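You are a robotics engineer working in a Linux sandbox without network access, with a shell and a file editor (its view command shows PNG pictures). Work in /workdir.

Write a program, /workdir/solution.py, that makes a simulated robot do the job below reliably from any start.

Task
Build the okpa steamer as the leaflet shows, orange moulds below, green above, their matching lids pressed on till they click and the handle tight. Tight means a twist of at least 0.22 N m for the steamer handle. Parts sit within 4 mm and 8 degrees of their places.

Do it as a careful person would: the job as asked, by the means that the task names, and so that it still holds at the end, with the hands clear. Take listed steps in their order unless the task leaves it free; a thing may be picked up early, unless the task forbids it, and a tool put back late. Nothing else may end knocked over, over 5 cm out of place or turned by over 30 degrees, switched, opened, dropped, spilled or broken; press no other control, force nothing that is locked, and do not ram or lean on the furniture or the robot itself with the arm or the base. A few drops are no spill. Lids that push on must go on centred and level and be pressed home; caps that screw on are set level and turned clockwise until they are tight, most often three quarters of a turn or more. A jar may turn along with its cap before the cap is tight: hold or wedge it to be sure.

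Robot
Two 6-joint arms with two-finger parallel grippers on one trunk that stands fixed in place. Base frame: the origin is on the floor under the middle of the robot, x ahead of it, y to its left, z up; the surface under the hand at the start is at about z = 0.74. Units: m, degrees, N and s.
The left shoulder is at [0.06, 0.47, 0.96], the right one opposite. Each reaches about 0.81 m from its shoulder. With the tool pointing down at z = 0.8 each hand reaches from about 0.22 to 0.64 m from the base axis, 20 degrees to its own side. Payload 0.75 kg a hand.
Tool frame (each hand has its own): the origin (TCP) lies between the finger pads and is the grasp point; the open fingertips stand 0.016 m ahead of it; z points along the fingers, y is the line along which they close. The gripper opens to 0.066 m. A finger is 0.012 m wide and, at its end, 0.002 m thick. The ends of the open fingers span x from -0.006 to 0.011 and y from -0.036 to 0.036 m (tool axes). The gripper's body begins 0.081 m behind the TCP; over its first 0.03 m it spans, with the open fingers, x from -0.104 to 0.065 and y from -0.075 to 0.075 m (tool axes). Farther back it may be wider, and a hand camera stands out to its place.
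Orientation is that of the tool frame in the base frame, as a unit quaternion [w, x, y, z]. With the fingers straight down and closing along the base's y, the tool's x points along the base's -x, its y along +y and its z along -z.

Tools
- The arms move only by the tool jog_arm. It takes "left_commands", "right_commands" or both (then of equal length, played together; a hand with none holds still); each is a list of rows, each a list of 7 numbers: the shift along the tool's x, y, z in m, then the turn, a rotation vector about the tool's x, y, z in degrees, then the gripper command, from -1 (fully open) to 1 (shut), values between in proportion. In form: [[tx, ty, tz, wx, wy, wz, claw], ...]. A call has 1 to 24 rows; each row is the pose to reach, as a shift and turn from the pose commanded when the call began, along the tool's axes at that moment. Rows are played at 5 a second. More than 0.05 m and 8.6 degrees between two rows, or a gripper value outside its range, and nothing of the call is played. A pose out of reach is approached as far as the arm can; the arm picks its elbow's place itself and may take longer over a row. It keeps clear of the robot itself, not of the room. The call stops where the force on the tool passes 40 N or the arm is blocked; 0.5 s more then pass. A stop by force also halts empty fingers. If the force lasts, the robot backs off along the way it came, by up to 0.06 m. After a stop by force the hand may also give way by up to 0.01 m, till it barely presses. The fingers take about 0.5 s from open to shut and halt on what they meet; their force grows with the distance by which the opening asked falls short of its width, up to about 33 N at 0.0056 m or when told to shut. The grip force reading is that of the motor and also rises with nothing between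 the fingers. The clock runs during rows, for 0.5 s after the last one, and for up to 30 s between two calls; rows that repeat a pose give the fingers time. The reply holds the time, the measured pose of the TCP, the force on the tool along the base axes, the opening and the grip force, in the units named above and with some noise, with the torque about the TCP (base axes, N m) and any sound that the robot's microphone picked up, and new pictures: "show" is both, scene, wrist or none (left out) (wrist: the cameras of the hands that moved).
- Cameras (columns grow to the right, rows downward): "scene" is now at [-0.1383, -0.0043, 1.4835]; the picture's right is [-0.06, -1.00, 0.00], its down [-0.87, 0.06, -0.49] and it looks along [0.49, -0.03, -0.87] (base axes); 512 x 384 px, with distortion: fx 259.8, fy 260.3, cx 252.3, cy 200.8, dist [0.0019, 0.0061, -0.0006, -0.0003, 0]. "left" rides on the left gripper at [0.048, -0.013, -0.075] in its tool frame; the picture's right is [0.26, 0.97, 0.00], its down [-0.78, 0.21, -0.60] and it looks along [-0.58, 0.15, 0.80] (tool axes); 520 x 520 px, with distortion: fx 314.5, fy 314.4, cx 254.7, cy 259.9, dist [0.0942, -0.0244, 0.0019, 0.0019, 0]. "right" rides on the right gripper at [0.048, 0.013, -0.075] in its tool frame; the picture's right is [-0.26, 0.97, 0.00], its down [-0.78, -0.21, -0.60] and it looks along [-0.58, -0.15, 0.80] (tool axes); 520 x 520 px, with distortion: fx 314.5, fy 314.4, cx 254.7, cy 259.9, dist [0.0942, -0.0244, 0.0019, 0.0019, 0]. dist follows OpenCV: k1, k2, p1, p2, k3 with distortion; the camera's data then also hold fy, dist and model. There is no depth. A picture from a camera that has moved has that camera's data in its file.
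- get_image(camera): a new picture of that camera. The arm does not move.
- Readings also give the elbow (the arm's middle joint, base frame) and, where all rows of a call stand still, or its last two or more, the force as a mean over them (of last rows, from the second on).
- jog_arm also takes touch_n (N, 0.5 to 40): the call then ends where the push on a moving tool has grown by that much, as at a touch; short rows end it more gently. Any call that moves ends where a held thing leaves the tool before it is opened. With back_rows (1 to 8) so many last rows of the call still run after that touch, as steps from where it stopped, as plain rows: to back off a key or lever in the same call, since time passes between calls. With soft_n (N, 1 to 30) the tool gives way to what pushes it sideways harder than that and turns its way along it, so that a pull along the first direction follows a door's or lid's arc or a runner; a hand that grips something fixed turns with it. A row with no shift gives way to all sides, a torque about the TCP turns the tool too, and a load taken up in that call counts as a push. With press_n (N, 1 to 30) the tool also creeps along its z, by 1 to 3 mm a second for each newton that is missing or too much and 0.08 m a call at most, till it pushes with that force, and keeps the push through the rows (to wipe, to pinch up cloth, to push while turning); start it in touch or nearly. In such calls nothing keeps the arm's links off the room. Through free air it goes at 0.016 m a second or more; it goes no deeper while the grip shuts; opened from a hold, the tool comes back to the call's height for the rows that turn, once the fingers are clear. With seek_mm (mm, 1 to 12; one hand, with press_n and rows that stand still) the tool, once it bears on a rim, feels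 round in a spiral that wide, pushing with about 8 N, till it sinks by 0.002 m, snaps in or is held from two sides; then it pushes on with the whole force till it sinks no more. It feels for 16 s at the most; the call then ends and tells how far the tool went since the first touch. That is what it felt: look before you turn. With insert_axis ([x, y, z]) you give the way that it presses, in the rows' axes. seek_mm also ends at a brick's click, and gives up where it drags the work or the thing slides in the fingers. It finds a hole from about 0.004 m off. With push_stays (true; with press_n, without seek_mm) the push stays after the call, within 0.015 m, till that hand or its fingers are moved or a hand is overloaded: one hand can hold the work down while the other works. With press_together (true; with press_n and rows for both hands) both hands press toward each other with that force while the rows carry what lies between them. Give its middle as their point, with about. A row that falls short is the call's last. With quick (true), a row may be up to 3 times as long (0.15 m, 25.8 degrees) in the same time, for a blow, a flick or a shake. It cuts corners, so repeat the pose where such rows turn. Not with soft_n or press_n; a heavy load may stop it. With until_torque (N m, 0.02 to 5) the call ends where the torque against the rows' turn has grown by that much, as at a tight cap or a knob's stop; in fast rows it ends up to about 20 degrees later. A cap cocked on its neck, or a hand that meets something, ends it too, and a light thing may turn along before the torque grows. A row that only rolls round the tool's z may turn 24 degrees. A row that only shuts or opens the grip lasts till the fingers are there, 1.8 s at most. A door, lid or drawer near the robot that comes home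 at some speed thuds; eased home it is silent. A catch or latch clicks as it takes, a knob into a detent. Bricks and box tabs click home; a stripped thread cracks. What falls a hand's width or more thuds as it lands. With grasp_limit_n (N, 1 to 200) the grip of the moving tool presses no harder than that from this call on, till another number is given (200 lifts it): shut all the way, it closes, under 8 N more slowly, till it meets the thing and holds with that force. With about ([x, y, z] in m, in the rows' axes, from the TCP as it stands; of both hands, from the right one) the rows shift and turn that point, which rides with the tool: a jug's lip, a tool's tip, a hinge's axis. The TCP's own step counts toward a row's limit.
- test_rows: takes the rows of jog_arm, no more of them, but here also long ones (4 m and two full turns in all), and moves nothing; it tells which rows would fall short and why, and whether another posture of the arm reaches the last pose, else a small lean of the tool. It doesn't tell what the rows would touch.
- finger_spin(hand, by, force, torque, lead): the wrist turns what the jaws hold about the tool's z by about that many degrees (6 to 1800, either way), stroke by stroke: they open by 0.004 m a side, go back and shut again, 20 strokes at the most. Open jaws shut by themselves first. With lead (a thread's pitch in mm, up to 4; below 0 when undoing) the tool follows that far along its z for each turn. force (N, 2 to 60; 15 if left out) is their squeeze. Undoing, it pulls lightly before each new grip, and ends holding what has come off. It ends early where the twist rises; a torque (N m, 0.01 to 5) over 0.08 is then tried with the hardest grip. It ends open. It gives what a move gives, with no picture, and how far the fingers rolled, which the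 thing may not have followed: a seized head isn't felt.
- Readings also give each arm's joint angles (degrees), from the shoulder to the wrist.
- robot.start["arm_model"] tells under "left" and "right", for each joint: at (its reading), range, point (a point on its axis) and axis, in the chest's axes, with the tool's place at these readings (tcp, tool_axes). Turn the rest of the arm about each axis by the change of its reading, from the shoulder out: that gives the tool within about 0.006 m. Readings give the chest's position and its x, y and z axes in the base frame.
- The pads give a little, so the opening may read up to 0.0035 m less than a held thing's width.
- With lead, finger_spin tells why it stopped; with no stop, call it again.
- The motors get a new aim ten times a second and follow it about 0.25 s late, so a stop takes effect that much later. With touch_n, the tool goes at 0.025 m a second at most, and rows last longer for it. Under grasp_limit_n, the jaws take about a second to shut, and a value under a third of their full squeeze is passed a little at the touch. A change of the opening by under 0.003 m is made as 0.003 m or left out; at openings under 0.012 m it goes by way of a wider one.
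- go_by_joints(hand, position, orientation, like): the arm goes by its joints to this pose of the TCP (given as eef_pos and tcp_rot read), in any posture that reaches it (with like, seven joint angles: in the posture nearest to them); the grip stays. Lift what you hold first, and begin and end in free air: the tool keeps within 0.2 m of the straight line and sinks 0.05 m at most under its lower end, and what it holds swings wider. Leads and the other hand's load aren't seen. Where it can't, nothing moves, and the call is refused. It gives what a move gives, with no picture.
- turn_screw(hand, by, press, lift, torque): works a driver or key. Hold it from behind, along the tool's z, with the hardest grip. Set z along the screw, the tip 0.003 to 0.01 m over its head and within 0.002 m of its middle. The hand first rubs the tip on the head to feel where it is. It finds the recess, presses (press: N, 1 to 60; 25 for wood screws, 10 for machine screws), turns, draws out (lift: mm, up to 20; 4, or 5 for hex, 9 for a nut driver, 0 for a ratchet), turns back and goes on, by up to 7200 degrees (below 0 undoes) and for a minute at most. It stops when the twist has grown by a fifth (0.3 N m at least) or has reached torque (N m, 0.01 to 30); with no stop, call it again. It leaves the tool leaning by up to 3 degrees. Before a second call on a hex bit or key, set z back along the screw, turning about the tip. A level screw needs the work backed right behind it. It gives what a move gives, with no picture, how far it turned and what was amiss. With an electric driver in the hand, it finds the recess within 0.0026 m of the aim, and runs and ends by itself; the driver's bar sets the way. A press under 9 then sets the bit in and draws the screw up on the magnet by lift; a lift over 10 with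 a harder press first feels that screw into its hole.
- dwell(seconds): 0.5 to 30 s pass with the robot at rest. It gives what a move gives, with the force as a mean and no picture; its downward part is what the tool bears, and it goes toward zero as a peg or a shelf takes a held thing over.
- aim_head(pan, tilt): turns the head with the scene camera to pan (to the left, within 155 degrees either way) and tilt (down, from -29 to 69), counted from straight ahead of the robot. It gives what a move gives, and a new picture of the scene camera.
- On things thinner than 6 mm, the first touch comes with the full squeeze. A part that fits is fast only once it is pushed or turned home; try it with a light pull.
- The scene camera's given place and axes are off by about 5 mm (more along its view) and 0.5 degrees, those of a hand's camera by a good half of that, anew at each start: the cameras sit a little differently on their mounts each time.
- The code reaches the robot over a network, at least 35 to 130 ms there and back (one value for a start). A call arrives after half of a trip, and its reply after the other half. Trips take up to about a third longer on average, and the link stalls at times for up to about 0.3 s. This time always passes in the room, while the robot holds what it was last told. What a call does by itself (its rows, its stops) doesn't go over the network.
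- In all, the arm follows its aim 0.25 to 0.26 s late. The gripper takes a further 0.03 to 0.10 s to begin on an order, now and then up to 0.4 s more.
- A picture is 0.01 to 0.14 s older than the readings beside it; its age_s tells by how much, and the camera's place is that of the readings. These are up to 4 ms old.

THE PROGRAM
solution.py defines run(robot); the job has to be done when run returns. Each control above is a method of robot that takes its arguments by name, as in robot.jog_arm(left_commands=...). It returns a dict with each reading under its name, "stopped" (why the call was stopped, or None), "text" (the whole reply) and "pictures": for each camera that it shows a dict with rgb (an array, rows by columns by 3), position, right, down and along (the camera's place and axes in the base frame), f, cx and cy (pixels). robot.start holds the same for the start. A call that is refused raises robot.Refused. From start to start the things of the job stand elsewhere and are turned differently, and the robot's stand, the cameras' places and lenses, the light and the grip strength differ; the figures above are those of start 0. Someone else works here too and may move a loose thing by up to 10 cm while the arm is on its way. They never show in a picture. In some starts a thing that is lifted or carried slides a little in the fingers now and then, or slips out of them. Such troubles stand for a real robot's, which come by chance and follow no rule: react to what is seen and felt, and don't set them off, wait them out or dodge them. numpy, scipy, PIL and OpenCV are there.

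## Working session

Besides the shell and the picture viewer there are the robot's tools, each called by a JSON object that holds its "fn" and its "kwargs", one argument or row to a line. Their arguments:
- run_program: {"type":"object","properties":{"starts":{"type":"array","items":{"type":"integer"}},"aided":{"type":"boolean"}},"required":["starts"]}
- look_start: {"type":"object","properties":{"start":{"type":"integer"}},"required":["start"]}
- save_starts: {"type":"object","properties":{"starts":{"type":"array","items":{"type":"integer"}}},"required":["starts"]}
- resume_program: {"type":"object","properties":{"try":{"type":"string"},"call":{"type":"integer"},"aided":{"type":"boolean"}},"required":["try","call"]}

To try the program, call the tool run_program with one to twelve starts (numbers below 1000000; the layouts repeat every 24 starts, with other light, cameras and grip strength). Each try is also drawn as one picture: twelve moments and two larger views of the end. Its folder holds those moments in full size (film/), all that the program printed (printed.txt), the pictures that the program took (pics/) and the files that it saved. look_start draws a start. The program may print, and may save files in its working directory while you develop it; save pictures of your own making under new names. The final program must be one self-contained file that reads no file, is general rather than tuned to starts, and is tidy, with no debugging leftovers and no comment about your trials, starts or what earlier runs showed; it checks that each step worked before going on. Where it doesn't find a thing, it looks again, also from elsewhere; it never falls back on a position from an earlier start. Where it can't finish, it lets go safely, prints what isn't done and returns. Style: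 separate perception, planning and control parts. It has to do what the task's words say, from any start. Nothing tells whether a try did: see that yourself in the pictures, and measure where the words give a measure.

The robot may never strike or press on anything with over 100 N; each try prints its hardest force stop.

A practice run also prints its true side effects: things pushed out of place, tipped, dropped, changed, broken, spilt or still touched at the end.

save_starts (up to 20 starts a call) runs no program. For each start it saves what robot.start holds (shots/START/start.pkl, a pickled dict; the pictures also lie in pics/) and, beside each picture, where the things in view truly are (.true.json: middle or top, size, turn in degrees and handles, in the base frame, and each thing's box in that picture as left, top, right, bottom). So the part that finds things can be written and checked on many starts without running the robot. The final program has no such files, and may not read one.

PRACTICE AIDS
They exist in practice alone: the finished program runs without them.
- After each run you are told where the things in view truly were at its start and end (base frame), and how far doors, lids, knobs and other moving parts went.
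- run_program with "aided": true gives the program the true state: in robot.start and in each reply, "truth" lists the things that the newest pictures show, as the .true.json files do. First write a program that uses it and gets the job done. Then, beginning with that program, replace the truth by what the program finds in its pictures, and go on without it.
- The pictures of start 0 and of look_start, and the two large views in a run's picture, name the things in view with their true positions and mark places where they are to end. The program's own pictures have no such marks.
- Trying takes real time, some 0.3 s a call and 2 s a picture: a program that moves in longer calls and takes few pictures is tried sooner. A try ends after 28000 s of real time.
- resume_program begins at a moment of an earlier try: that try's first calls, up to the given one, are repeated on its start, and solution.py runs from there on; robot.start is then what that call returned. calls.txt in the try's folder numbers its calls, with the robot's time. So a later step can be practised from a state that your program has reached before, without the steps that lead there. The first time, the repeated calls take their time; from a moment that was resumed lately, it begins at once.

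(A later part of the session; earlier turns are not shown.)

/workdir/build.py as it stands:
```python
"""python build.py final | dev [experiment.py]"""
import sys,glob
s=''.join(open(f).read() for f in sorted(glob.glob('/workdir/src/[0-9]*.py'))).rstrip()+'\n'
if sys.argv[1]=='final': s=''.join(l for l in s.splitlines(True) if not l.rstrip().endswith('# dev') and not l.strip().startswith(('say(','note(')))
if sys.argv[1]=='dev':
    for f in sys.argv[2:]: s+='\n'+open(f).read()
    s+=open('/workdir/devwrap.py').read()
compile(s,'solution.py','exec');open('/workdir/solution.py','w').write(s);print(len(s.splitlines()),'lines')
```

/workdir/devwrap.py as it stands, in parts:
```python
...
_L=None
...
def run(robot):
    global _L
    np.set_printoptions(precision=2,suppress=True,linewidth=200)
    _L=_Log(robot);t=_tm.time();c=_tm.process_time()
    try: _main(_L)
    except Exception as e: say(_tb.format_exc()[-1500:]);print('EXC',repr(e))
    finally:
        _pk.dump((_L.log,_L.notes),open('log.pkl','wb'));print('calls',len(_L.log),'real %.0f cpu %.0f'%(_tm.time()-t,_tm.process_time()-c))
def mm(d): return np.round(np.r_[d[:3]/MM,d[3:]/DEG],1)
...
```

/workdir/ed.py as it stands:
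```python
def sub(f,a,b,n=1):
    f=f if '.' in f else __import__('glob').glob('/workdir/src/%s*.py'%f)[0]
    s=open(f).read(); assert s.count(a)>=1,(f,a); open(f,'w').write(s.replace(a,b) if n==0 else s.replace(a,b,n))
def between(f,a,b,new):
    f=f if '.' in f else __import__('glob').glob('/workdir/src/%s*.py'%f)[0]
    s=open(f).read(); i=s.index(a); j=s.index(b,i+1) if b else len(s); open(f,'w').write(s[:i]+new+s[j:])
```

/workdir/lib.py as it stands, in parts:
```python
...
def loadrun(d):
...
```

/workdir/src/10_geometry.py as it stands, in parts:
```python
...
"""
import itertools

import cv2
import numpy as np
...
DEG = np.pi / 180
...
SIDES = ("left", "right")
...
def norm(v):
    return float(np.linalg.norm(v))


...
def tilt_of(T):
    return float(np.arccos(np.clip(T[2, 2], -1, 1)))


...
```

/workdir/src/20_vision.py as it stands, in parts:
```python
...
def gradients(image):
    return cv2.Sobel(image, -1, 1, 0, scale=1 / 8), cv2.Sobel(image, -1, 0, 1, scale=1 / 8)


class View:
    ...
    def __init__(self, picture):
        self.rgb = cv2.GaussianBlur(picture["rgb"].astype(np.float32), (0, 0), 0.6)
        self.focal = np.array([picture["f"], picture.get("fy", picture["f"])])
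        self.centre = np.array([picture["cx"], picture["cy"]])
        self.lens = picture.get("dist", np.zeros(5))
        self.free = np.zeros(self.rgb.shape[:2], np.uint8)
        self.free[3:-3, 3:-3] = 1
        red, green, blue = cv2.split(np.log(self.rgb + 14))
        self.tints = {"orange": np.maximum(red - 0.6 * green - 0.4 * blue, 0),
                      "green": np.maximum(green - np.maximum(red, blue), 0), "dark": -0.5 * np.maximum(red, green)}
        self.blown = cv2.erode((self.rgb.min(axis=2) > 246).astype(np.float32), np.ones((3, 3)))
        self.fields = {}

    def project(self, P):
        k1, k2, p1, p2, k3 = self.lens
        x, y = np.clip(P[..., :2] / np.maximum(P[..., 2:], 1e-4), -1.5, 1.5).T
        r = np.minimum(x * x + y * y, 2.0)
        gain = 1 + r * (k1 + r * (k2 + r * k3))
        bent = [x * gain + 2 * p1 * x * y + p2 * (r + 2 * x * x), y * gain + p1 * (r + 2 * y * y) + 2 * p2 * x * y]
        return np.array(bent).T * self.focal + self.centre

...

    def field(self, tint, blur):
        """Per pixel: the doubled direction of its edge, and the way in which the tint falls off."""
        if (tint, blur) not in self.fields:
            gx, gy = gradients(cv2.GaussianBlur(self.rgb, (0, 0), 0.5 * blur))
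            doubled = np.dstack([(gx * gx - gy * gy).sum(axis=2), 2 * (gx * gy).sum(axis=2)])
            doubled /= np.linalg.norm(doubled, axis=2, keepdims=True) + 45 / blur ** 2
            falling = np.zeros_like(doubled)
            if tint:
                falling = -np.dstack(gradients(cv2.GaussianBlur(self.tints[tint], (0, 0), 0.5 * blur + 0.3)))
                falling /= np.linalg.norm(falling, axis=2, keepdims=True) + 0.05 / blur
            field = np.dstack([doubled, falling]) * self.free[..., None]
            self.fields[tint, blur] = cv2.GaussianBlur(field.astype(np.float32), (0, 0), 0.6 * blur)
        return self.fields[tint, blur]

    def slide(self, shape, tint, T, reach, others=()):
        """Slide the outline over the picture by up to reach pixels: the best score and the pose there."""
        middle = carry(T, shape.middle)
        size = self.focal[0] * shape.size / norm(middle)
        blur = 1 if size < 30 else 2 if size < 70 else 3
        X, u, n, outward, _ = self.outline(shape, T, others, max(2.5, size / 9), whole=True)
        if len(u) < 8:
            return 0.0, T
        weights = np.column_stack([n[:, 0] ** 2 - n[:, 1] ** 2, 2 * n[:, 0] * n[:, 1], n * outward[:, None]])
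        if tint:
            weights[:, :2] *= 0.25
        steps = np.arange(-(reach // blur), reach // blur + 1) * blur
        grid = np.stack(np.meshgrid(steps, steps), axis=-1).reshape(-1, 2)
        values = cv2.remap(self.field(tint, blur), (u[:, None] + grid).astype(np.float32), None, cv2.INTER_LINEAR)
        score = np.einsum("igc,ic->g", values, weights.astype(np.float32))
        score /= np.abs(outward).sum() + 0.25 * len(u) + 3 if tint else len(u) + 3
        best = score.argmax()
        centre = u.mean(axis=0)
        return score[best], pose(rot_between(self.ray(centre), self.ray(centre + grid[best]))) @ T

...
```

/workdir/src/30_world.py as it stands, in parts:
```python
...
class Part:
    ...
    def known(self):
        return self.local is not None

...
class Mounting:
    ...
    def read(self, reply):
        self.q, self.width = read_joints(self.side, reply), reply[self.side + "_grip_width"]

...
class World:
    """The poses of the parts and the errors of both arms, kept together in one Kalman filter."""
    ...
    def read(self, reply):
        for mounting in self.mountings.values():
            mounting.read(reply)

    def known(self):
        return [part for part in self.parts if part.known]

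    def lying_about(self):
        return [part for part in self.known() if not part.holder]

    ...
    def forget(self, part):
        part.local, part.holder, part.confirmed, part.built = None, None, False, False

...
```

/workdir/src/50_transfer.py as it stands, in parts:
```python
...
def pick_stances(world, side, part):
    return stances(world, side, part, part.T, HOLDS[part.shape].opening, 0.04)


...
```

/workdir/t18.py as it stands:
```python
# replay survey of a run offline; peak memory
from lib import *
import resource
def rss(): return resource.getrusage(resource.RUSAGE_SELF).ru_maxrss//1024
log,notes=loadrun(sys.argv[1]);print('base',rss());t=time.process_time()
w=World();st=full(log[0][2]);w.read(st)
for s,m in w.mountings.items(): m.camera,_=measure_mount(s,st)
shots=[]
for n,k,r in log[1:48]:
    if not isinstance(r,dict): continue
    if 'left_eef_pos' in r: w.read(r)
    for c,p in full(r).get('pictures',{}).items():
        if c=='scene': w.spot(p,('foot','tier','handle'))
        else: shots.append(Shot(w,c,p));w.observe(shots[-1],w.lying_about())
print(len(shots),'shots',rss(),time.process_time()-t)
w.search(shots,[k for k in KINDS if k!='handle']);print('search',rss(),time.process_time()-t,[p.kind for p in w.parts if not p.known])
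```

```bash
cd /workdir; export OMP_NUM_THREADS=1 OPENBLAS_NUM_THREADS=1; python - <<'EOF'
from ed import *
sub('10','import itertools\n','import itertools\nfrom functools import lru_cache\n')
between('20','        self.rgb = cv2.GaussianBlur(picture','    def project(','''        self.pixels = picture["rgb"]
        self.focal = np.array([picture["f"], picture.get("fy", picture["f"])])
        self.centre = np.array([picture["cx"], picture["cy"]])
        self.lens = picture.get("dist", np.zeros(5))
        self.free = np.zeros(self.pixels.shape[:2], np.uint8)
        self.free[3:-3, 3:-3] = 1

    @property
    @lru_cache(maxsize=2)
    def rgb(self):
        return cv2.GaussianBlur(self.pixels.astype(np.float32), (0, 0), 0.6)

    @property
    @lru_cache(maxsize=2)
    def blown(self):
        return cv2.erode((self.rgb.min(axis=2) > 246).astype(np.float32), np.ones((3, 3)))

    @property
    @lru_cache(maxsize=2)
    def tints(self):
        red, green, blue = cv2.split(np.log(self.rgb + 14))
        return {"orange": np.maximum(red - 0.6 * green - 0.4 * blue, 0),
                "green": np.maximum(green - np.maximum(red, blue), 0), "dark": -0.5 * np.maximum(red, green)}

''')
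between('20','    def field(self','    def slide(','''    @lru_cache(maxsize=4)
    def field(self, tint, blur):
        """Per pixel: the doubled direction of its edge, and the way in which the tint falls off."""
        gx, gy = gradients(cv2.GaussianBlur(self.rgb, (0, 0), 0.5 * blur))
        doubled = np.dstack([(gx * gx - gy * gy).sum(axis=2), 2 * (gx * gy).sum(axis=2)])
        doubled /= np.linalg.norm(doubled, axis=2, keepdims=True) + 45 / blur ** 2
        falling = np.zeros_like(doubled)
        if tint:
            falling = -np.dstack(gradients(cv2.GaussianBlur(self.tints[tint], (0, 0), 0.5 * blur + 0.3)))
            falling /= np.linalg.norm(falling, axis=2, keepdims=True) + 0.05 / blur
        field = np.dstack([doubled, falling]) * self.free[..., None]
        return cv2.GaussianBlur(field.astype(np.float32), (0, 0), 0.6 * blur)

''')
sub('devwrap.py',"print('calls',len(_L.log),'real %.0f cpu %.0f'%(_tm.time()-t,_tm.process_time()-c))","print('calls',len(_L.log),'real %.0f cpu %.0f'%(_tm.time()-t,_tm.process_time()-c),'MB',__import__('resource').getrusage(0).ru_maxrss//1024)")
EOF
python t18.py 012_start144; grep -n "fields" src/*.py lib.py; python -c "
import cv2;print(cv2.getNumThreads())"; ls -la runs/012_start144/log.pkl; du -sh runs
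```

```text
base 92
18 shots 187 8.279856062999999
search 214 25.171552884 []
2
-rw-r--r-- 1 agent agent 2079322 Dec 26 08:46 runs/012_start144/log.pkl
960M	runs
```

```bash
cd /workdir; python build.py dev; rm -rf runs/018_*; (for i in $(seq 1 240); do free -m | awk '/Mem/{print $3}'; sleep 20; done > tmp/mem.txt 2>&1 &)
```

```text
2038 lines
```

{"fn": "run_program", "kwargs": {
  "starts": [168,169,170,171,172,173,174,175,176,177,178,179],
  "aided": true
}}

```text
start 168: the program ran to its end; ended at 1848 s after 813 calls; force stops 0; side effects: none; picture: runs/019_start168/film.png
truly, at the start (base frame, m): steamer foot middle [0.456, -0.049, 0.815], turned -93.0 degrees; steamer tier middle [0.504, 0.328, 0.761], turned -169.0 degrees; orange mould middle [0.285, 0.379, 0.773], turned -35.0 degrees; orange mould middle [0.318, 0.26, 0.773], turned -177.0 degrees; orange mould middle [0.285, 0.151, 0.773], turned 104.0 degrees; steamer tier middle [0.49, -0.473, 0.761], turned -4.0 degrees; green mould middle [0.336, -0.443, 0.773], turned -91.0 degrees; green mould middle [0.279, -0.354, 0.773], turned 153.0 degrees; green mould middle [0.474, -0.206, 0.773], turned -160.0 degrees; spacer tube middle [0.596, 0.038, 0.765], turned 161.0 degrees; orange lid middle [0.59, 0.137, 0.761], turned -173.0 degrees; orange lid middle [0.484, 0.146, 0.761], turned -92.0 degrees; orange lid middle [0.398, 0.104, 0.758], turned -21.0 degrees; green lid middle [0.293, -0.122, 0.752], turned -126.0 degrees; green lid middle [0.288, 0.02, 0.752], turned 66.0 degrees; green lid middle [0.661, -0.206, 0.752], turned -21.0 degrees
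truly, at the end (base frame, m): steamer foot middle [0.461, -0.056, 0.815], turned -106.0 degrees; steamer tier middle [0.462, -0.056, 0.861], turned -158.0 degrees; orange mould middle [0.499, -0.01, 0.779], turned 83.0 degrees; orange mould middle [0.403, -0.047, 0.779], turned -153.0 degrees; steamer tier middle [0.461, -0.056, 0.786], turned 81.0 degrees; green mould middle [0.403, -0.047, 0.854], turned -30.0 degrees; green mould middle [0.484, -0.111, 0.854], turned 2.0 degrees; green mould middle [0.498, -0.009, 0.854], turned -168.0 degrees; orange lid middle [0.499, -0.01, 0.809], turned -168.0 degrees; orange lid middle [0.403, -0.047, 0.809], turned -56.0 degrees; green lid middle [0.498, -0.009, 0.884], turned -114.0 degrees; green lid middle [0.403, -0.047, 0.884], turned 43.0 degrees; green lid middle [0.484, -0.111, 0.884], turned -24.0 degrees; steamer handle middle [0.461, -0.056, 0.908], turned -172.0 degrees; upper tier board middle [0.435, -0.335, 0.744], turned -90.0 degrees; lower tier board middle [0.443, 0.255, 0.744], turned -91.0 degrees
The steamer is built and its handle is tight.
calls 814 real 3649 cpu 236 MB 211

start 169: the program ran to its end; ended at 1127 s after 405 calls; force stops 0; side effects: none; picture: runs/019_start169/film.png
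truly, at the start (base frame, m): steamer foot middle [0.515, 0.1, 0.815], turned -79.0 degrees; steamer tier middle [0.548, 0.529, 0.761], turned -77.0 degrees; orange mould middle [0.362, 0.62, 0.764], turned 144.0 degrees; orange mould middle [0.355, 0.465, 0.773], turned 139.0 degrees; orange mould middle [0.425, 0.275, 0.773], turned 129.0 degrees; steamer tier middle [0.613, -0.289, 0.761], turned 132.0 degrees; green mould middle [0.408, -0.38, 0.764], turned -27.0 degrees; green mould middle [0.308, -0.2, 0.77], turned -148.0 degrees; green mould middle [0.333, -0.085, 0.773], turned -67.0 degrees; spacer tube middle [0.686, 0.18, 0.765], turned 62.0 degrees; orange lid middle [0.616, 0.374, 0.761], turned -12.0 degrees; orange lid middle [0.649, 0.27, 0.759], turned -162.0 degrees; orange lid middle [0.319, 0.243, 0.758], turned 113.0 degrees; green lid middle [0.462, -0.064, 0.761], turned -168.0 degrees; green lid middle [0.363, 0.155, 0.752], turned -94.0 degrees; green lid middle [0.338, 0.024, 0.752], turned 1.0 degrees
truly, at the end (base frame, m): steamer foot middle [0.516, 0.103, 0.815], turned -79.0 degrees; steamer tier middle [0.515, 0.102, 0.786], turned -72.0 degrees; orange mould middle [0.502, 0.043, 0.779], turned -71.0 degrees; orange mould middle [0.47, 0.142, 0.779], turned 153.0 degrees; steamer tier middle [0.516, 0.103, 0.861], turned 177.0 degrees; green mould middle [0.408, -0.38, 0.764], turned -27.0 degrees; green mould middle [0.308, -0.2, 0.77], turned -148.0 degrees; green mould middle [0.333, -0.085, 0.773], turned -67.0 degrees; orange lid middle [0.502, 0.043, 0.809], turned -21.0 degrees; orange lid middle [0.571, 0.121, 0.809], turned 138.0 degrees; orange lid middle [0.47, 0.142, 0.809], turned 124.0 degrees; green lid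 middle [0.462, -0.064, 0.761], turned -168.0 degrees; green lid middle [0.363, 0.155, 0.752], turned -94.0 degrees; green lid middle [0.338, 0.024, 0.752], turned 1.0 degrees; steamer handle middle [0.419, -0.216, 0.765], turned 168.0 degrees; lower tier board middle [0.472, 0.396, 0.744], turned -88.0 degrees
Stopped because no tier can be found.  Not built in: tier, green mould, green mould, green mould, green lid, green lid, green lid, handle.  The handle is not tight.
calls 406 real 2118 cpu 369 MB 223

start 170: the program ran to its end; ended at 978 s after 348 calls; force stops 0; side effects: none; picture: runs/019_start170/film.png
truly, at the start (base frame, m): steamer foot middle [0.515, 0.01, 0.815], turned -90.0 degrees; steamer tier middle [0.557, 0.316, 0.761], turned -87.0 degrees; orange mould middle [0.458, 0.547, 0.764], turned -69.0 degrees; orange mould middle [0.348, 0.04, 0.764], turned -3.0 degrees; orange mould middle [0.338, 0.254, 0.773], turned -46.0 degrees; steamer tier middle [0.607, -0.371, 0.761], turned -25.0 degrees; green mould middle [0.357, -0.385, 0.773], turned -90.0 degrees; green mould middle [0.422, -0.48, 0.764], turned 43.0 degrees; green mould middle [0.344, -0.169, 0.773], turned -99.0 degrees; spacer tube middle [0.357, 0.09, 0.751], turned -171.0 degrees; orange lid middle [0.629, 0.171, 0.761], turned -87.0 degrees; orange lid middle [0.543, 0.167, 0.761], turned -87.0 degrees; orange lid middle [0.366, -0.033, 0.752], turned 72.0 degrees; green lid middle [0.671, -0.074, 0.752], turned -87.0 degrees; green lid middle [0.562, -0.138, 0.759], turned 119.0 degrees; green lid middle [0.453, -0.132, 0.758], turned 174.0 degrees
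truly, at the end (base frame, m): steamer foot middle [0.515, 0.01, 0.815], turned -90.0 degrees; steamer tier middle [0.557, 0.316, 0.761], turned -87.0 degrees; orange mould middle [0.456, 0.017, 0.779], turned -128.0 degrees; orange mould middle [0.538, -0.045, 0.778], turned -8.0 degrees; orange mould middle [0.652, -0.059, 0.769], turned 134.0 degrees; steamer tier middle [0.515, 0.01, 0.787], turned -37.0 degrees; green mould middle [0.357, -0.385, 0.773], turned -90.0 degrees; green mould middle [0.422, -0.48, 0.764], turned 43.0 degrees; green mould middle [0.344, -0.169, 0.773], turned -99.0 degrees; spacer tube middle [0.361, 0.09, 0.75], turned -171.0 degrees; orange lid middle [0.631, -0.08, 0.768], turned -45.0 degrees; orange lid middle [0.456, 0.016, 0.809], turned -132.0 degrees; orange lid middle [0.538, -0.046, 0.809], turned 60.0 degrees; green lid middle [0.722, -0.09, 0.752], turned -72.0 degrees; green lid middle [0.562, -0.138, 0.759], turned 119.0 degrees; green lid middle [0.453, -0.132, 0.758], turned 174.0 degrees
Stopped because the spacer cannot be gripped.  Not built in: tier, green mould, green mould, green mould, green lid, green lid, green lid, handle, spacer.  The handle is not tight.
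calls 349 real 1802 cpu 244 MB 210

start 171: the program ran to its end; ended at 1817 s after 823 calls; force stops 0; side effects: none; picture: runs/019_start171/film.png
truly, at the start (base frame, m): steamer foot middle [0.509, 0.075, 0.815], turned -5.0 degrees; steamer tier middle [0.507, 0.488, 0.761], turned 73.0 degrees; orange mould middle [0.29, 0.55, 0.764], turned -83.0 degrees; orange mould middle [0.307, 0.367, 0.773], turned -90.0 degrees; orange mould middle [0.582, 0.225, 0.773], turned -156.0 degrees; steamer tier middle [0.528, -0.271, 0.761], turned -88.0 degrees; green mould middle [0.331, -0.459, 0.764], turned -174.0 degrees; green mould middle [0.335, -0.249, 0.773], turned -88.0 degrees; green mould middle [0.333, -0.161, 0.773], turned -88.0 degrees; spacer tube middle [0.502, 0.3, 0.774], turned 134.0 degrees; orange lid middle [0.308, 0.015, 0.752], turned -70.0 degrees; orange lid middle [0.311, 0.285, 0.761], turned -158.0 degrees; orange lid middle [0.32, 0.11, 0.752], turned 136.0 degrees; green lid middle [0.615, -0.111, 0.761], turned 52.0 degrees; green lid middle [0.297, -0.081, 0.757], turned -76.0 degrees; green lid middle [0.459, -0.123, 0.761], turned 105.0 degrees
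truly, at the end (base frame, m): steamer foot middle [0.487, 0.095, 0.815], turned -15.0 degrees; steamer tier middle [0.487, 0.096, 0.786], turned 34.0 degrees; orange mould middle [0.453, 0.146, 0.779], turned -106.0 degrees; orange mould middle [0.461, 0.042, 0.779], turned -171.0 degrees; steamer tier middle [0.487, 0.096, 0.861], turned 43.0 degrees; green mould middle [0.469, 0.038, 0.854], turned 6.0 degrees; green mould middle [0.446, 0.14, 0.854], turned 84.0 degrees; green mould middle [0.545, 0.11, 0.854], turned -26.0 degrees; orange lid middle [0.453, 0.146, 0.809], turned 179.0 degrees; orange lid middle [0.461, 0.042, 0.809], turned 109.0 degrees; green lid middle [0.469, 0.038, 0.884], turned 81.0 degrees; green lid middle [0.545, 0.11, 0.884], turned -94.0 degrees; green lid middle [0.446, 0.14, 0.884], turned -171.0 degrees; steamer handle middle [0.487, 0.095, 0.908], turned 138.0 degrees; lower tier board middle [0.435, 0.355, 0.744], turned -90.0 degrees; upper tier board middle [0.463, -0.233, 0.744], turned -88.0 degrees
The steamer is built and its handle is tight.
calls 824 real 3570 cpu 198 MB 217

start 172: the program ran to its end; ended at 1077 s after 426 calls; force stops 0; side effects: none; picture: runs/019_start172/film.png
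truly, at the start (base frame, m): steamer foot middle [0.557, 0.063, 0.815], turned -102.0 degrees; steamer tier middle [0.552, 0.392, 0.761], turned 0.0 degrees; orange mould middle [0.343, 0.202, 0.768], turned 0.0 degrees; orange mould middle [0.395, 0.585, 0.764], turned -61.0 degrees; orange mould middle [0.363, 0.47, 0.773], turned -152.0 degrees; steamer tier middle [0.6, -0.311, 0.761], turned -24.0 degrees; green mould middle [0.373, -0.392, 0.77], turned -96.0 degrees; green mould middle [0.321, -0.25, 0.773], turned 147.0 degrees; green mould middle [0.299, -0.144, 0.77], turned 59.0 degrees; spacer tube middle [0.37, 0.346, 0.774], turned 82.0 degrees; orange lid middle [0.647, 0.221, 0.757], turned 176.0 degrees; orange lid middle [0.538, 0.234, 0.761], turned -59.0 degrees; orange lid middle [0.426, 0.231, 0.761], turned 67.0 degrees; green lid middle [0.377, 0.073, 0.752], turned 144.0 degrees; green lid middle [0.527, -0.088, 0.758], turned 98.0 degrees; green lid middle [0.429, -0.302, 0.761], turned 0.0 degrees
truly, at the end (base frame, m): steamer foot middle [0.557, 0.062, 0.815], turned -102.0 degrees; steamer tier middle [0.557, 0.062, 0.786], turned 47.0 degrees; orange mould middle [0.543, 0.004, 0.779], turned -25.0 degrees; orange mould middle [0.513, 0.103, 0.779], turned -131.0 degrees; steamer tier middle [0.557, 0.062, 0.862], turned -71.0 degrees; green mould middle [0.335, -0.02, 0.764], turned -9.0 degrees; green mould middle [0.546, 0.004, 0.854], turned 1.0 degrees; green mould middle [0.512, 0.101, 0.854], turned 68.0 degrees; orange lid middle [0.513, 0.103, 0.809], turned -53.0 degrees; orange lid middle [0.543, 0.004, 0.809], turned -165.0 degrees; green lid middle [0.377, 0.073, 0.752], turned 144.0 degrees; green lid middle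 [0.527, -0.088, 0.758], turned 98.0 degrees; green lid middle [0.429, -0.302, 0.761], turned 0.0 degrees; steamer handle middle [0.43, -0.421, 0.756], turned -58.0 degrees; lower tier board middle [0.471, 0.359, 0.744], turned -93.0 degrees; upper tier board middle [0.478, -0.238, 0.744], turned -89.0 degrees
solution.py:1597: RuntimeWarning: invalid value encountered in arccos
  say('approach',part.kind,arm.side,'lean %.0f'%(np.arccos(-grip[2,2])/DEG),'moved',mm(change))
Stopped because it found no way there; nothing moved.  Not built in: green mould, green lid, green lid, green lid, handle.  The handle is not tight.
calls 427 real 1865 cpu 160 MB 228

start 173: the program ran to its end; ended at 2079 s after 974 calls; force stops 0; side effects: none; picture: runs/019_start173/film.png
truly, at the start (base frame, m): steamer foot middle [0.494, 0.027, 0.815], turned 96.0 degrees; steamer tier middle [0.546, 0.443, 0.761], turned 180.0 degrees; orange mould middle [0.327, 0.458, 0.77], turned -45.0 degrees; orange mould middle [0.323, 0.07, 0.764], turned -2.0 degrees; orange mould middle [0.347, 0.306, 0.773], turned -57.0 degrees; steamer tier middle [0.67, -0.352, 0.761], turned -54.0 degrees; green mould middle [0.371, -0.441, 0.773], turned -16.0 degrees; green mould middle [0.393, -0.314, 0.773], turned -83.0 degrees; green mould middle [0.329, -0.204, 0.77], turned -168.0 degrees; spacer tube middle [0.412, 0.479, 0.765], turned -171.0 degrees; orange lid middle [0.617, 0.176, 0.761], turned 9.0 degrees; orange lid middle [0.529, 0.197, 0.761], turned -90.0 degrees; orange lid middle [0.443, 0.197, 0.761], turned -90.0 degrees; green lid middle [0.568, -0.177, 0.761], turned -80.0 degrees; green lid middle [0.316, -0.077, 0.752], turned 99.0 degrees;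 green lid middle [0.465, -0.185, 0.761], turned -83.0 degrees
truly, at the end (base frame, m): steamer foot middle [0.483, 0.044, 0.815], turned 83.0 degrees; steamer tier middle [0.483, 0.044, 0.786], turned 138.0 degrees; orange mould middle [0.443, 0.0, 0.779], turned -32.0 degrees; orange mould middle [0.465, 0.102, 0.779], turned -34.0 degrees; steamer tier middle [0.483, 0.044, 0.861], turned 22.0 degrees; green mould middle [0.461, 0.1, 0.854], turned -161.0 degrees; green mould middle [0.447, -0.002, 0.854], turned -83.0 degrees; green mould middle [0.542, 0.037, 0.854], turned -120.0 degrees; orange lid middle [0.443, 0.0, 0.809], turned -135.0 degrees; green lid middle [0.447, -0.002, 0.884], turned -71.0 degrees; green lid middle [0.461, 0.1, 0.884], turned 140.0 degrees; green lid middle [0.542, 0.037, 0.884], turned -168.0 degrees; steamer handle middle [0.483, 0.044, 0.908], turned 117.0 degrees; lower tier board middle [0.485, 0.305, 0.744], turned -90.0 degrees; upper tier board middle [0.519, -0.287, 0.744], turned -83.0 degrees
solution.py:1597: RuntimeWarning: invalid value encountered in arccos
  say('approach',part.kind,arm.side,'lean %.0f'%(np.arccos(-grip[2,2])/DEG),'moved',mm(change))
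The steamer is built and its handle is tight.
calls 975 real 3846 cpu 308 MB 216

start 174: the program ran to its end; ended at 1680 s after 800 calls; force stops 0; side effects: none; picture: runs/019_start174/film.png
truly, at the start (base frame, m): steamer foot middle [0.469, -0.016, 0.815], turned -80.0 degrees; steamer tier middle [0.491, 0.363, 0.761], turned -77.0 degrees; orange mould middle [0.314, 0.418, 0.768], turned -7.0 degrees; orange mould middle [0.287, 0.295, 0.773], turned -67.0 degrees; orange mould middle [0.283, 0.208, 0.773], turned -23.0 degrees; steamer tier middle [0.455, -0.433, 0.761], turned -89.0 degrees; green mould middle [0.29, -0.502, 0.764], turned -140.0 degrees; green mould middle [0.422, -0.224, 0.773], turned -31.0 degrees; green mould middle [0.297, -0.111, 0.764], turned 164.0 degrees; spacer tube middle [0.289, 0.073, 0.765], turned -148.0 degrees; orange lid middle [0.597, 0.153, 0.761], turned 6.0 degrees; orange lid middle [0.45, 0.141, 0.761], turned -24.0 degrees; orange lid middle [0.305, -0.019, 0.752], turned -144.0 degrees; green lid middle [0.562, -0.215, 0.761], turned 94.0 degrees; green lid middle [0.338, -0.234, 0.761], turned -170.0 degrees; green lid middle [0.662, -0.132, 0.752], turned 138.0 degrees
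truly, at the end (base frame, m): steamer foot middle [0.466, -0.021, 0.815], turned -86.0 degrees; steamer tier middle [0.465, -0.021, 0.786], turned -96.0 degrees; orange mould middle [0.429, -0.069, 0.779], turned 110.0 degrees; orange mould middle [0.441, 0.035, 0.779], turned -46.0 degrees; steamer tier middle [0.465, -0.021, 0.861], turned -99.0 degrees; green mould middle [0.524, -0.03, 0.854], turned 125.0 degrees; green mould middle [0.427, -0.068, 0.854], turned -28.0 degrees; green mould middle [0.443, 0.035, 0.854], turned -178.0 degrees; orange lid middle [0.441, 0.035, 0.809], turned -39.0 degrees; orange lid middle [0.429, -0.069, 0.809], turned -168.0 degrees; green lid middle [0.443, 0.035, 0.884], turned 110.0 degrees; green lid middle [0.427, -0.068, 0.884], turned 167.0 degrees; green lid middle [0.524, -0.03, 0.884], turned 148.0 degrees; steamer handle middle [0.466, -0.021, 0.908], turned 164.0 degrees; upper tier board middle [0.435, -0.335, 0.744], turned -90.0 degrees; lower tier board middle [0.435, 0.255, 0.744], turned -90.0 degrees
The steamer is built and its handle is tight.
calls 801 real 3413 cpu 235 MB 218

start 175: the program ran to its end; ended at 570 s after 215 calls; force stops 0; side effects: none; picture: runs/019_start175/film.png
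truly, at the start (base frame, m): steamer foot middle [0.507, 0.006, 0.815], turned -90.0 degrees; steamer tier middle [0.549, 0.345, 0.761], turned -90.0 degrees; orange mould middle [0.326, 0.119, 0.764], turned -160.0 degrees; orange mould middle [0.394, 0.247, 0.773], turned -175.0 degrees; orange mould middle [0.453, 0.15, 0.769], turned -160.0 degrees; steamer tier middle [0.599, -0.36, 0.761], turned 110.0 degrees; green mould middle [0.311, -0.444, 0.768], turned 161.0 degrees; green mould middle [0.419, -0.509, 0.764], turned 145.0 degrees; green mould middle [0.344, -0.042, 0.764], turned 78.0 degrees; spacer tube middle [0.466, 0.502, 0.765], turned -87.0 degrees; orange lid middle [0.64, 0.175, 0.761], turned -105.0 degrees; orange lid middle [0.669, -0.073, 0.752], turned -61.0 degrees; orange lid middle [0.349, 0.037, 0.752], turned 95.0 degrees; green lid middle [0.666, -0.174, 0.757], turned -131.0 degrees; green lid middle [0.528, -0.14, 0.76], turned 160.0 degrees; green lid middle [0.348, -0.294, 0.761], turned -39.0 degrees
truly, at the end (base frame, m): steamer foot middle [0.507, 0.006, 0.815], turned -90.0 degrees; steamer tier middle [0.549, 0.345, 0.761], turned -90.0 degrees; orange mould middle [0.527, -0.051, 0.779], turned 137.0 degrees; orange mould middle [0.449, 0.016, 0.779], turned 145.0 degrees; orange mould middle [0.546, 0.051, 0.779], turned -151.0 degrees; steamer tier middle [0.507, 0.005, 0.786], turned -161.0 degrees; green mould middle [0.311, -0.444, 0.768], turned 161.0 degrees; green mould middle [0.419, -0.509, 0.764], turned 145.0 degrees; green mould middle [0.344, -0.042, 0.764], turned 78.0 degrees; spacer tube middle [0.466, 0.502, 0.765], turned -87.0 degrees; orange lid middle [0.546, 0.051, 0.809], turned -133.0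 degrees; orange lid middle [0.669, -0.073, 0.752], turned -61.0 degrees; orange lid middle [0.449, 0.016, 0.809], turned 103.0 degrees; green lid middle [0.666, -0.174, 0.757], turned -131.0 degrees; green lid middle [0.528, -0.14, 0.76], turned 160.0 degrees; green lid middle [0.348, -0.294, 0.761], turned -39.0 degrees
Stopped because the orange lid cannot be gripped.  Not built in: tier, green mould, green mould, green mould, orange lid, green lid, green lid, green lid, handle, spacer.  The handle is not tight.
calls 216 real 1171 cpu 135 MB 208

start 176: the program ran to its end; ended at 1124 s after 438 calls; force stops 0; side effects: none; picture: runs/019_start176/film.png
truly, at the start (base frame, m): steamer foot middle [0.525, 0.135, 0.815], turned -88.0 degrees; steamer tier middle [0.394, 0.574, 0.759], turned 11.0 degrees; orange mould middle [0.316, 0.315, 0.77], turned -125.0 degrees; orange mould middle [0.364, 0.417, 0.773], turned -88.0 degrees; orange mould middle [0.432, 0.292, 0.773], turned -41.0 degrees; steamer tier middle [0.58, -0.284, 0.761], turned 133.0 degrees; green mould middle [0.377, -0.383, 0.764], turned 172.0 degrees; green mould middle [0.449, -0.085, 0.773], turned -97.0 degrees; green mould middle [0.362, -0.136, 0.773], turned 97.0 degrees; spacer tube middle [0.551, 0.416, 0.774], turned 167.0 degrees; orange lid middle [0.657, 0.285, 0.761], turned 3.0 degrees; orange lid middle [0.571, 0.318, 0.761], turned -28.0 degrees; orange lid middle [0.379, 0.086, 0.752], turned 73.0 degrees; green lid middle [0.65, -0.024, 0.756], turned -18.0 degrees; green lid middle [0.39, -0.27, 0.761], turned 177.0 degrees; green lid middle [0.353, -0.03, 0.757], turned 107.0 degrees
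truly, at the end (base frame, m): steamer foot middle [0.55, 0.087, 0.815], turned -88.0 degrees; steamer tier middle [0.551, 0.087, 0.786], turned 178.0 degrees; orange mould middle [0.604, 0.114, 0.779], turned -21.0 degrees; orange mould middle [0.548, 0.027, 0.779], turned 108.0 degrees; orange mould middle [0.5, 0.119, 0.779], turned -60.0 degrees; steamer tier middle [0.551, 0.087, 0.861], turned 58.0 degrees; green mould middle [0.548, 0.026, 0.854], turned 26.0 degrees; green mould middle [0.604, 0.115, 0.854], turned -38.0 degrees; green mould middle [0.499, 0.118, 0.854], turned 111.0 degrees; orange lid middle [0.5, 0.119, 0.809], turned -67.0 degrees; green lid middle [0.65, -0.024, 0.756], turned -18.0 degrees; green lid middle [0.548, 0.026, 0.884], turned -59.0 degrees; green lid middle [0.499, 0.118, 0.884], turned 113.0 degrees; steamer handle middle [0.299, -0.338, 0.756], turned 159.0 degrees; lower tier board middle [0.492, 0.408, 0.744], turned -88.0 degrees; upper tier board middle [0.485, -0.185, 0.744], turned -90.0 degrees
Stopped because the green lid cannot be gripped.  Not built in: green lid, handle.  The handle is not tight.
calls 439 real 2099 cpu 197 MB 211

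start 177: the program ran to its end; ended at 1178 s after 533 calls; force stops 0; side effects: none; picture: runs/019_start177/film.png
truly, at the start (base frame, m): steamer foot middle [0.515, 0.01, 0.815], turned -90.0 degrees; steamer tier middle [0.56, 0.424, 0.761], turned -152.0 degrees; orange mould middle [0.367, 0.46, 0.77], turned 11.0 degrees; orange mould middle [0.338, 0.331, 0.773], turned 158.0 degrees; orange mould middle [0.361, 0.185, 0.773], turned 70.0 degrees; steamer tier middle [0.6, -0.342, 0.761], turned -101.0 degrees; green mould middle [0.378, -0.413, 0.773], turned -176.0 degrees; green mould middle [0.348, 0.029, 0.764], turned -31.0 degrees; green mould middle [0.402, -0.277, 0.773], turned 58.0 degrees; spacer tube middle [0.295, 0.206, 0.765], turned 136.0 degrees; orange lid middle [0.681, 0.102, 0.752], turned 95.0 degrees; orange lid middle [0.529, 0.199, 0.761], turned -90.0 degrees; orange lid middle [0.45, 0.159, 0.759], turned 24.0 degrees; green lid middle [0.656, -0.161, 0.759], turned -39.0 degrees; green lid middle [0.547, -0.165, 0.761], turned -133.0 degrees; green lid middle [0.443, -0.177, 0.761], turned -90.0 degrees
truly, at the end (base frame, m): steamer foot middle [0.515, 0.011, 0.815], turned -90.0 degrees; steamer tier middle [0.516, 0.01, 0.861], turned 163.0 degrees; orange mould middle [0.472, 0.053, 0.779], turned -102.0 degrees; orange mould middle [0.573, 0.028, 0.779], turned -63.0 degrees; orange mould middle [0.502, -0.047, 0.779], turned 3.0 degrees; steamer tier middle [0.516, 0.011, 0.786], turned -73.0 degrees; green mould middle [0.575, 0.024, 0.854], turned 2.0 degrees; green mould middle [0.474, 0.055, 0.854], turned -9.0 degrees; green mould middle [0.498, -0.048, 0.854], turned 54.0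 degrees; orange lid middle [0.472, 0.053, 0.809], turned -132.0 degrees; green lid middle [0.575, 0.024, 0.884], turned -27.0 degrees; green lid middle [0.498, -0.048, 0.884], turned -153.0 degrees; green lid middle [0.347, 0.001, 0.752], turned -12.0 degrees; steamer handle middle [0.363, -0.096, 0.756], turned -154.0 degrees; lower tier board middle [0.486, 0.308, 0.744], turned -90.0 degrees; upper tier board middle [0.485, -0.285, 0.744], turned -90.0 degrees
Stopped because the green lid does not click.  Not built in: green lid, handle.  The handle is not tight.
calls 534 real 2411 cpu 190 MB 206

start 178: the program ran to its end; ended at 1250 s after 449 calls; force stops 0; side effects: none; picture: runs/019_start178/film.png
truly, at the start (base frame, m): steamer foot middle [0.512, 0.042, 0.815], turned -92.0 degrees; steamer tier middle [0.501, 0.483, 0.761], turned -125.0 degrees; orange mould middle [0.324, 0.51, 0.768], turned 168.0 degrees; orange mould middle [0.297, 0.36, 0.773], turned -91.0 degrees; orange mould middle [0.298, 0.246, 0.773], turned -21.0 degrees; steamer tier middle [0.536, -0.275, 0.761], turned 178.0 degrees; green mould middle [0.337, -0.39, 0.77], turned -58.0 degrees; green mould middle [0.277, -0.046, 0.764], turned -169.0 degrees; green mould middle [0.372, -0.032, 0.764], turned 176.0 degrees; spacer tube middle [0.294, 0.052, 0.765], turned 61.0 degrees; orange lid middle [0.576, 0.211, 0.761], turned -48.0 degrees; orange lid middle [0.333, 0.13, 0.752], turned 48.0 degrees; orange lid middle [0.445, 0.211, 0.761], turned 105.0 degrees; green lid middle [0.565, -0.133, 0.761], turned -91.0 degrees; green lid middle [0.47, -0.114, 0.761], turned 138.0 degrees; green lid middle [0.335, -0.243, 0.761], turned 130.0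 degrees
truly, at the end (base frame, m): steamer foot middle [0.511, 0.042, 0.815], turned -92.0 degrees; steamer tier middle [0.511, 0.042, 0.786], turned -67.0 degrees; orange mould middle [0.504, -0.018, 0.779], turned 56.0 degrees; orange mould middle [0.566, 0.066, 0.779], turned 71.0 degrees; orange mould middle [0.463, 0.079, 0.779], turned -65.0 degrees; steamer tier middle [0.51, 0.042, 0.862], turned -71.0 degrees; green mould middle [0.499, -0.017, 0.854], turned 66.0 degrees; green mould middle [0.567, 0.062, 0.854], turned -130.0 degrees; green mould middle [0.466, 0.081, 0.854], turned 160.0 degrees; orange lid middle [0.463, 0.079, 0.809], turned 102.0 degrees; green lid middle [0.466, 0.081, 0.884], turned -91.0 degrees; green lid middle [0.5, -0.017, 0.884], turned 170.0 degrees; green lid middle [0.568, 0.062, 0.884], turned 6.0 degrees; steamer handle middle [0.652, -0.094, 0.756], turned -32.0 degrees; lower tier board middle [0.425, 0.346, 0.744], turned -91.0 degrees; upper tier board middle [0.433, -0.239, 0.744], turned -91.0 degrees
Stopped because the handle cannot be gripped.  Not built in: handle.  The handle is not tight.
calls 450 real 2418 cpu 359 MB 213

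start 179: the program ran to its end; ended at 1124 s after 456 calls; force stops 0; side effects: none; picture: runs/019_start179/film.png
truly, at the start (base frame, m): steamer foot middle [0.564, 0.022, 0.815], turned -69.0 degrees; steamer tier middle [0.582, 0.41, 0.761], turned -177.0 degrees; orange mould middle [0.303, 0.418, 0.769], turned 68.0 degrees; orange mould middle [0.4, 0.37, 0.773], turned -106.0 degrees; orange mould middle [0.331, 0.27, 0.773], turned 146.0 degrees; steamer tier middle [0.617, -0.34, 0.761], turned 160.0 degrees; green mould middle [0.437, -0.396, 0.773], turned 92.0 degrees; green mould middle [0.374, -0.275, 0.773], turned -14.0 degrees; green mould middle [0.392, -0.191, 0.773], turned -96.0 degrees; spacer tube middle [0.678, 0.193, 0.765], turned -137.0 degrees; orange lid middle [0.606, 0.252, 0.761], turned 71.0 degrees; orange lid middle [0.374, 0.158, 0.759], turned 165.0 degrees; orange lid middle [0.353, 0.058, 0.752], turned -26.0 degrees; green lid middle [0.317, -0.034, 0.752], turned -178.0 degrees; green lid middle [0.697, -0.162, 0.759], turned -47.0 degrees; green lid middle [0.481, -0.168, 0.761], turned -96.0 degrees
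truly, at the end (base frame, m): steamer foot middle [0.564, 0.023, 0.815], turned -69.0 degrees; steamer tier middle [0.563, 0.023, 0.786], turned -143.0 degrees; orange mould middle [0.504, 0.015, 0.779], turned -100.0 degrees; orange mould middle [0.587, 0.078, 0.779], turned -46.0 degrees; steamer tier middle [0.563, 0.023, 0.862], turned -147.0 degrees; green mould middle [0.504, 0.019, 0.854], turned -53.0 degrees; green mould middle [0.596, -0.027, 0.854], turned 137.0 degrees; green mould middle [0.59, 0.076, 0.854], turned -100.0 degrees; orange lid middle [0.504, 0.015, 0.809], turned 23.0 degrees; orange lid middle [0.587, 0.078, 0.809], turned -141.0 degrees; green lid middle [0.504, 0.019, 0.884], turned -165.0 degrees; green lid middle [0.697, -0.162, 0.759], turned -47.0 degrees; green lid middle [0.597, -0.027, 0.884], turned -171.0 degrees; steamer handle middle [0.41, -0.075, 0.756], turned 35.0 degrees; lower tier board middle [0.485, 0.305, 0.744], turned -90.0 degrees; upper tier board middle [0.512, -0.279, 0.744], turned -96.0 degrees
Stopped because the green lid cannot be gripped.  Not built in: green lid, handle.  The handle is not tight.
calls 457 real 2082 cpu 186 MB 210
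```

```bash
cd /workdir; sort -n tmp/mem.txt | tail -1; for d in runs/019_*; do echo "== $d"; grep -E "SETBACK|STOPPED|missing \['|find_again|new survey|^#[0-9]+ relay|resync" $d/say.txt | sed -E "s/['\"]?(left|right) joints allow[^]]*\]['\"]?,? ?//g; s/SETBACK //; s/Setback//" | awk '{k=$0; sub(/^#[0-9]+ /,"",k); if(k==p){n++} else {if(n)print "   x" n+1; n=0; print}; p=k} END{if(n)print "   x" n+1}' | cut -c1-130 | grep -v "relay inf" | head -16; done
```

```text
2205
== runs/019_start168
#213 ('the orange lid does not click')
#216 ('the hand cannot reach where it should go')
#217 BadGrip('the orange lid cannot be brought to its seat')
#241 find_again orange lid [[0.397, -0.057, 0.796], [0.284, 0.109, 0.746], [0.49, -0.105, 0.797]] was [0.29 0.12 0.74]
#241 ('the orange lid is not where it was')
== runs/019_start169
#253 ('the tier does not sit right')
#269 find_again tier [None, [0.521, 0.101, 0.773]] was [0.52 0.1  0.74]
#269 ('the tier is not where it was')
#271 new survey for tier
   x3
== runs/019_start170
#47 missing ['spacer']
#215 new survey for spacer
#275 find_again spacer [None] was [ 0.4  -0.15  0.74]
#275 ('the spacer is not where it was')
#277 new survey for spacer
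#325 ('the spacer cannot be gripped')
#329 ('the spacer cannot be gripped')
#333 ('the spacer cannot be gripped')
#337 ('the spacer cannot be gripped')
#341 ('the spacer cannot be gripped')
#345 ('the spacer cannot be gripped')
== runs/019_start171
== runs/019_start172
#47 missing ['green mould', 'handle']
#317 new survey for green mould
#366 relay 5.4520308483179045 right [ 0.33 -0.02  0.74]
#375 find_again green mould [[0.545, -0.0, 0.828], [0.511, 0.097, 0.828], [0.366, -0.386, 0.746]] was [ 0.37 -0.4   0.74]
#375 ('the green mould is not where it was')
#377 relay 5.613023487619408 right [ 0.33 -0.02  0.74]
#403 resync left [ 2.23 -1.68  0.21 -0.62  0.73 -0.05]
#410 ('the green mould is not in the grip')
#413 resync left [-1.64 -4.62 -0.75 -1.54  5.52  1.39]
#414 Refused('it found no way there; nothing moved')
#415 resync left [-1.6  -4.58 -0.64 -1.64  5.62  1.14]
#416 Refused('it found no way there; nothing moved')
#417 resync left [-1.57 -4.57 -0.56 -1.61  5.49  1.33]
#418 Refused('it found no way there; nothing moved')
#419 resync left [-1.57 -4.51 -0.7  -1.61  5.7   1.5 ]
#420 Refused('it found no way there; nothing moved')
== runs/019_start173
#47 missing ['orange mould', 'spacer']
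#137 new survey for orange mould
   x2
#320 new survey for spacer
== runs/019_start174
#275 ('the green mould is not in the grip')
#285 find_again green mould [[0.3, -0.11, 0.738], [0.424, -0.292, 0.747], [0.294, -0.501, 0.738]] was [ 0.43 -0.22  0.74]
#285 ('the green mould is not where it was')
== runs/019_start175
#188 ('the orange lid cannot be gripped')
#192 ('the orange lid cannot be gripped')
#196 ('the orange lid cannot be gripped')
#200 ('the orange lid cannot be gripped')
#204 ('the orange lid cannot be gripped')
#208 ('the orange lid cannot be gripped')
#212 ('the orange lid cannot be gripped')
== runs/019_start176
#59 SteamerMoved()
#411 ('the green lid cannot be gripped')
#415 ('the green lid cannot be gripped')
#419 ('the green lid cannot be gripped')
#423 ('the green lid cannot be gripped')
#427 ('the green lid cannot be gripped')
#431 ('the green lid cannot be gripped')
#435 ('the green lid cannot be gripped')
== runs/019_start177
#282 find_again green mould [[0.345, 0.029, 0.74], [0.373, -0.415, 0.746], [0.4, -0.278, 0.749]] was [0.35 0.03 0.74]
#282 ('the green mould is not where it was')
#421 ('the green lid does not click')
   x7
== runs/019_start178
#422 ('the handle cannot be gripped')
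#426 ('the handle cannot be gripped')
#430 ('the handle cannot be gripped')
#434 ('the handle cannot be gripped')
#438 ('the handle cannot be gripped')
#442 ('the handle cannot be gripped')
#446 ('the handle cannot be gripped')
== runs/019_start179
#120 relay 5.84144602256836 left [0.29 0.12 0.74]
#429 ('the green lid cannot be gripped')
#433 ('the green lid cannot be gripped')
#437 ('the green lid cannot be gripped')
#441 ('the green lid cannot be gripped')
#445 ('the green lid cannot be gripped')
#449 ('the green lid cannot be gripped')
#453 ('the green lid cannot be gripped')
```

```bash
cd /workdir; export OMP_NUM_THREADS=1 OPENBLAS_NUM_THREADS=1; cat >> lib.py <<'EOF'
def state_at(log,notes,i):
    """full world as after the last look at or before call i"""
    n=[n for n in notes if n[0]<=i and n[1]=='state'][-1];st=n[2];w=World();w.P=st['P'].astype(float)+np.eye(len(w.P))*1e-11
    for p,(T,s,c,b),be in zip(w.parts,st['parts'],st['bearers']): p.local,p.holder,p.confirmed,p.built,p.bearer=T,s and w.mountings[s],c,b,None if be is None else w.parts[be]
    for s,m in w.mountings.items(): m.offsets,m.base,m.camera,m.frame=st['mounts'][s]
    w.read(log[n[0]][2]);return w
EOF
cat > t19.py <<'EOF'
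from lib import *
for run,i,kind in (('019_start175',188,'orange lid'),('019_start176',411,'green lid'),('019_start178',422,'handle'),('019_start179',429,'green lid'),('019_start170',325,'spacer')):
    log,notes=loadrun(run);w=state_at(log,notes,i)
    ps=[p for p in w.lying_about() if p.kind==kind and not p.built]
    if not ps: print(run,'none');continue
    p=ps[0];print(run,kind,p.T[:3,3],'tilt %.0f'%(tilt_of(p.T)/DEG),'axis',p.T[:3,2],'foot',w.foot.T[:2,3])
    for s in SIDES:
        c=pick_stances(w,s,p);print('  pick',s,c.min(axis=1).round(1))
    built=w.built()
    for b in built[1:]: w.forget(b)
    print('  bare foot',[round(pick_stances(w,s,p).min(),1) for s in SIDES])
    w.forget(w.foot);print('  no foot',[round(pick_stances(w,s,p).min(),1) for s in SIDES])
    for o in w.known():
        if o is not p: w.forget(o)
    print('  alone',[pick_stances(w,s,p).min(axis=1).round(1) for s in SIDES])
EOF
python t19.py; grep -h "relay" runs/019_start175/say.txt | head -2
```

```text
019_start175 orange lid [0.54 0.06 0.8 ] tilt 0 axis [ 0.   -0.01  1.  ] foot [0.51 0.01]
  pick left [inf 2.5 1.2 0.9 1.  1.5 2.1 2.  1.7]
  pick right [inf inf inf inf inf inf inf inf inf]
  bare foot [np.float64(0.0), np.float64(inf)]
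  no foot [np.float64(0.0), np.float64(0.2)]
  alone [array([inf, 1.8, 0. , 0. , 0.2, 0.6, 0.8, 1. , 0.7]), array([inf, inf, inf, 2.5, 0.8, 0.2, 0.5, inf, 1.2])]
019_start176 green lid [ 0.65 -0.02  0.74] tilt 13 axis [-0.    0.22  0.97] foot [0.55 0.09]
  pick left [inf inf inf inf inf inf inf inf inf]
  pick right [inf inf inf inf inf inf inf inf inf]
  bare foot [np.float64(inf), np.float64(inf)]
  no foot [np.float64(inf), np.float64(inf)]
  alone [array([inf, inf, inf, inf, inf, inf, inf, inf, inf]), array([inf, inf, inf, inf, inf, inf, inf, inf, inf])]
019_start178 handle [ 0.68 -0.11  0.75] tilt 83 axis [-0.84  0.52  0.12] foot [0.51 0.05]
  pick left [inf inf inf inf inf inf inf inf inf inf inf inf inf inf inf inf]
  pick right [inf inf inf inf inf inf inf inf inf inf inf inf inf inf inf inf]
  bare foot [np.float64(inf), np.float64(inf)]
  no foot [np.float64(inf), np.float64(inf)]
  alone [array([inf, inf, inf, inf, inf, inf, inf, inf, inf, inf, inf, inf, inf, inf, inf, inf]), array([inf, inf, inf, inf, inf, inf, inf, inf, inf, inf, inf, inf, inf, inf, inf, inf])]
019_start179 green lid [ 0.7  -0.16  0.74] tilt 22 axis [ 0.37 -0.04  0.93] foot [0.56 0.02]
  pick left [inf inf inf inf inf inf inf inf inf]
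  pick right [inf inf inf inf inf inf inf inf inf]
  bare foot [np.float64(inf), np.float64(inf)]
  no foot [np.float64(inf), np.float64(inf)]
  alone [array([inf, inf, inf, inf, inf, inf, inf, inf, inf]), array([inf, inf, inf, inf, inf, inf, inf, inf, inf])]
019_start170 spacer [ 0.4  -0.15  0.75] tilt 3 axis [-0.05  0.03  1.  ] foot [0.52 0.01]
  pick left [inf inf inf 7.5 4.8 3.7 3.3 3.2 3.3 8.7 inf inf inf 3.  inf inf]
  pick right [0.  0.  0.3 0.9 1.  1.2 1.2 1.2 1.4 2.1 inf inf 0.1 0.6 inf inf]
  bare foot [np.float64(3.0), np.float64(0.0)]
  no foot [np.float64(3.0), np.float64(0.0)]
  alone [array([inf, inf, inf, 0.6, 0.2, 0.6, 0.9, 1.3, 1.7, 6.7, inf, inf, inf, 1. , inf, inf]), array([0. , 0. , 0.2, 0.8, 0.9, 1. , 1. , 1.1, 1.2, 1.3, inf, inf, 0.1, 0.3, inf, inf])]
#188 relay inf None None
#192 relay inf None None
```

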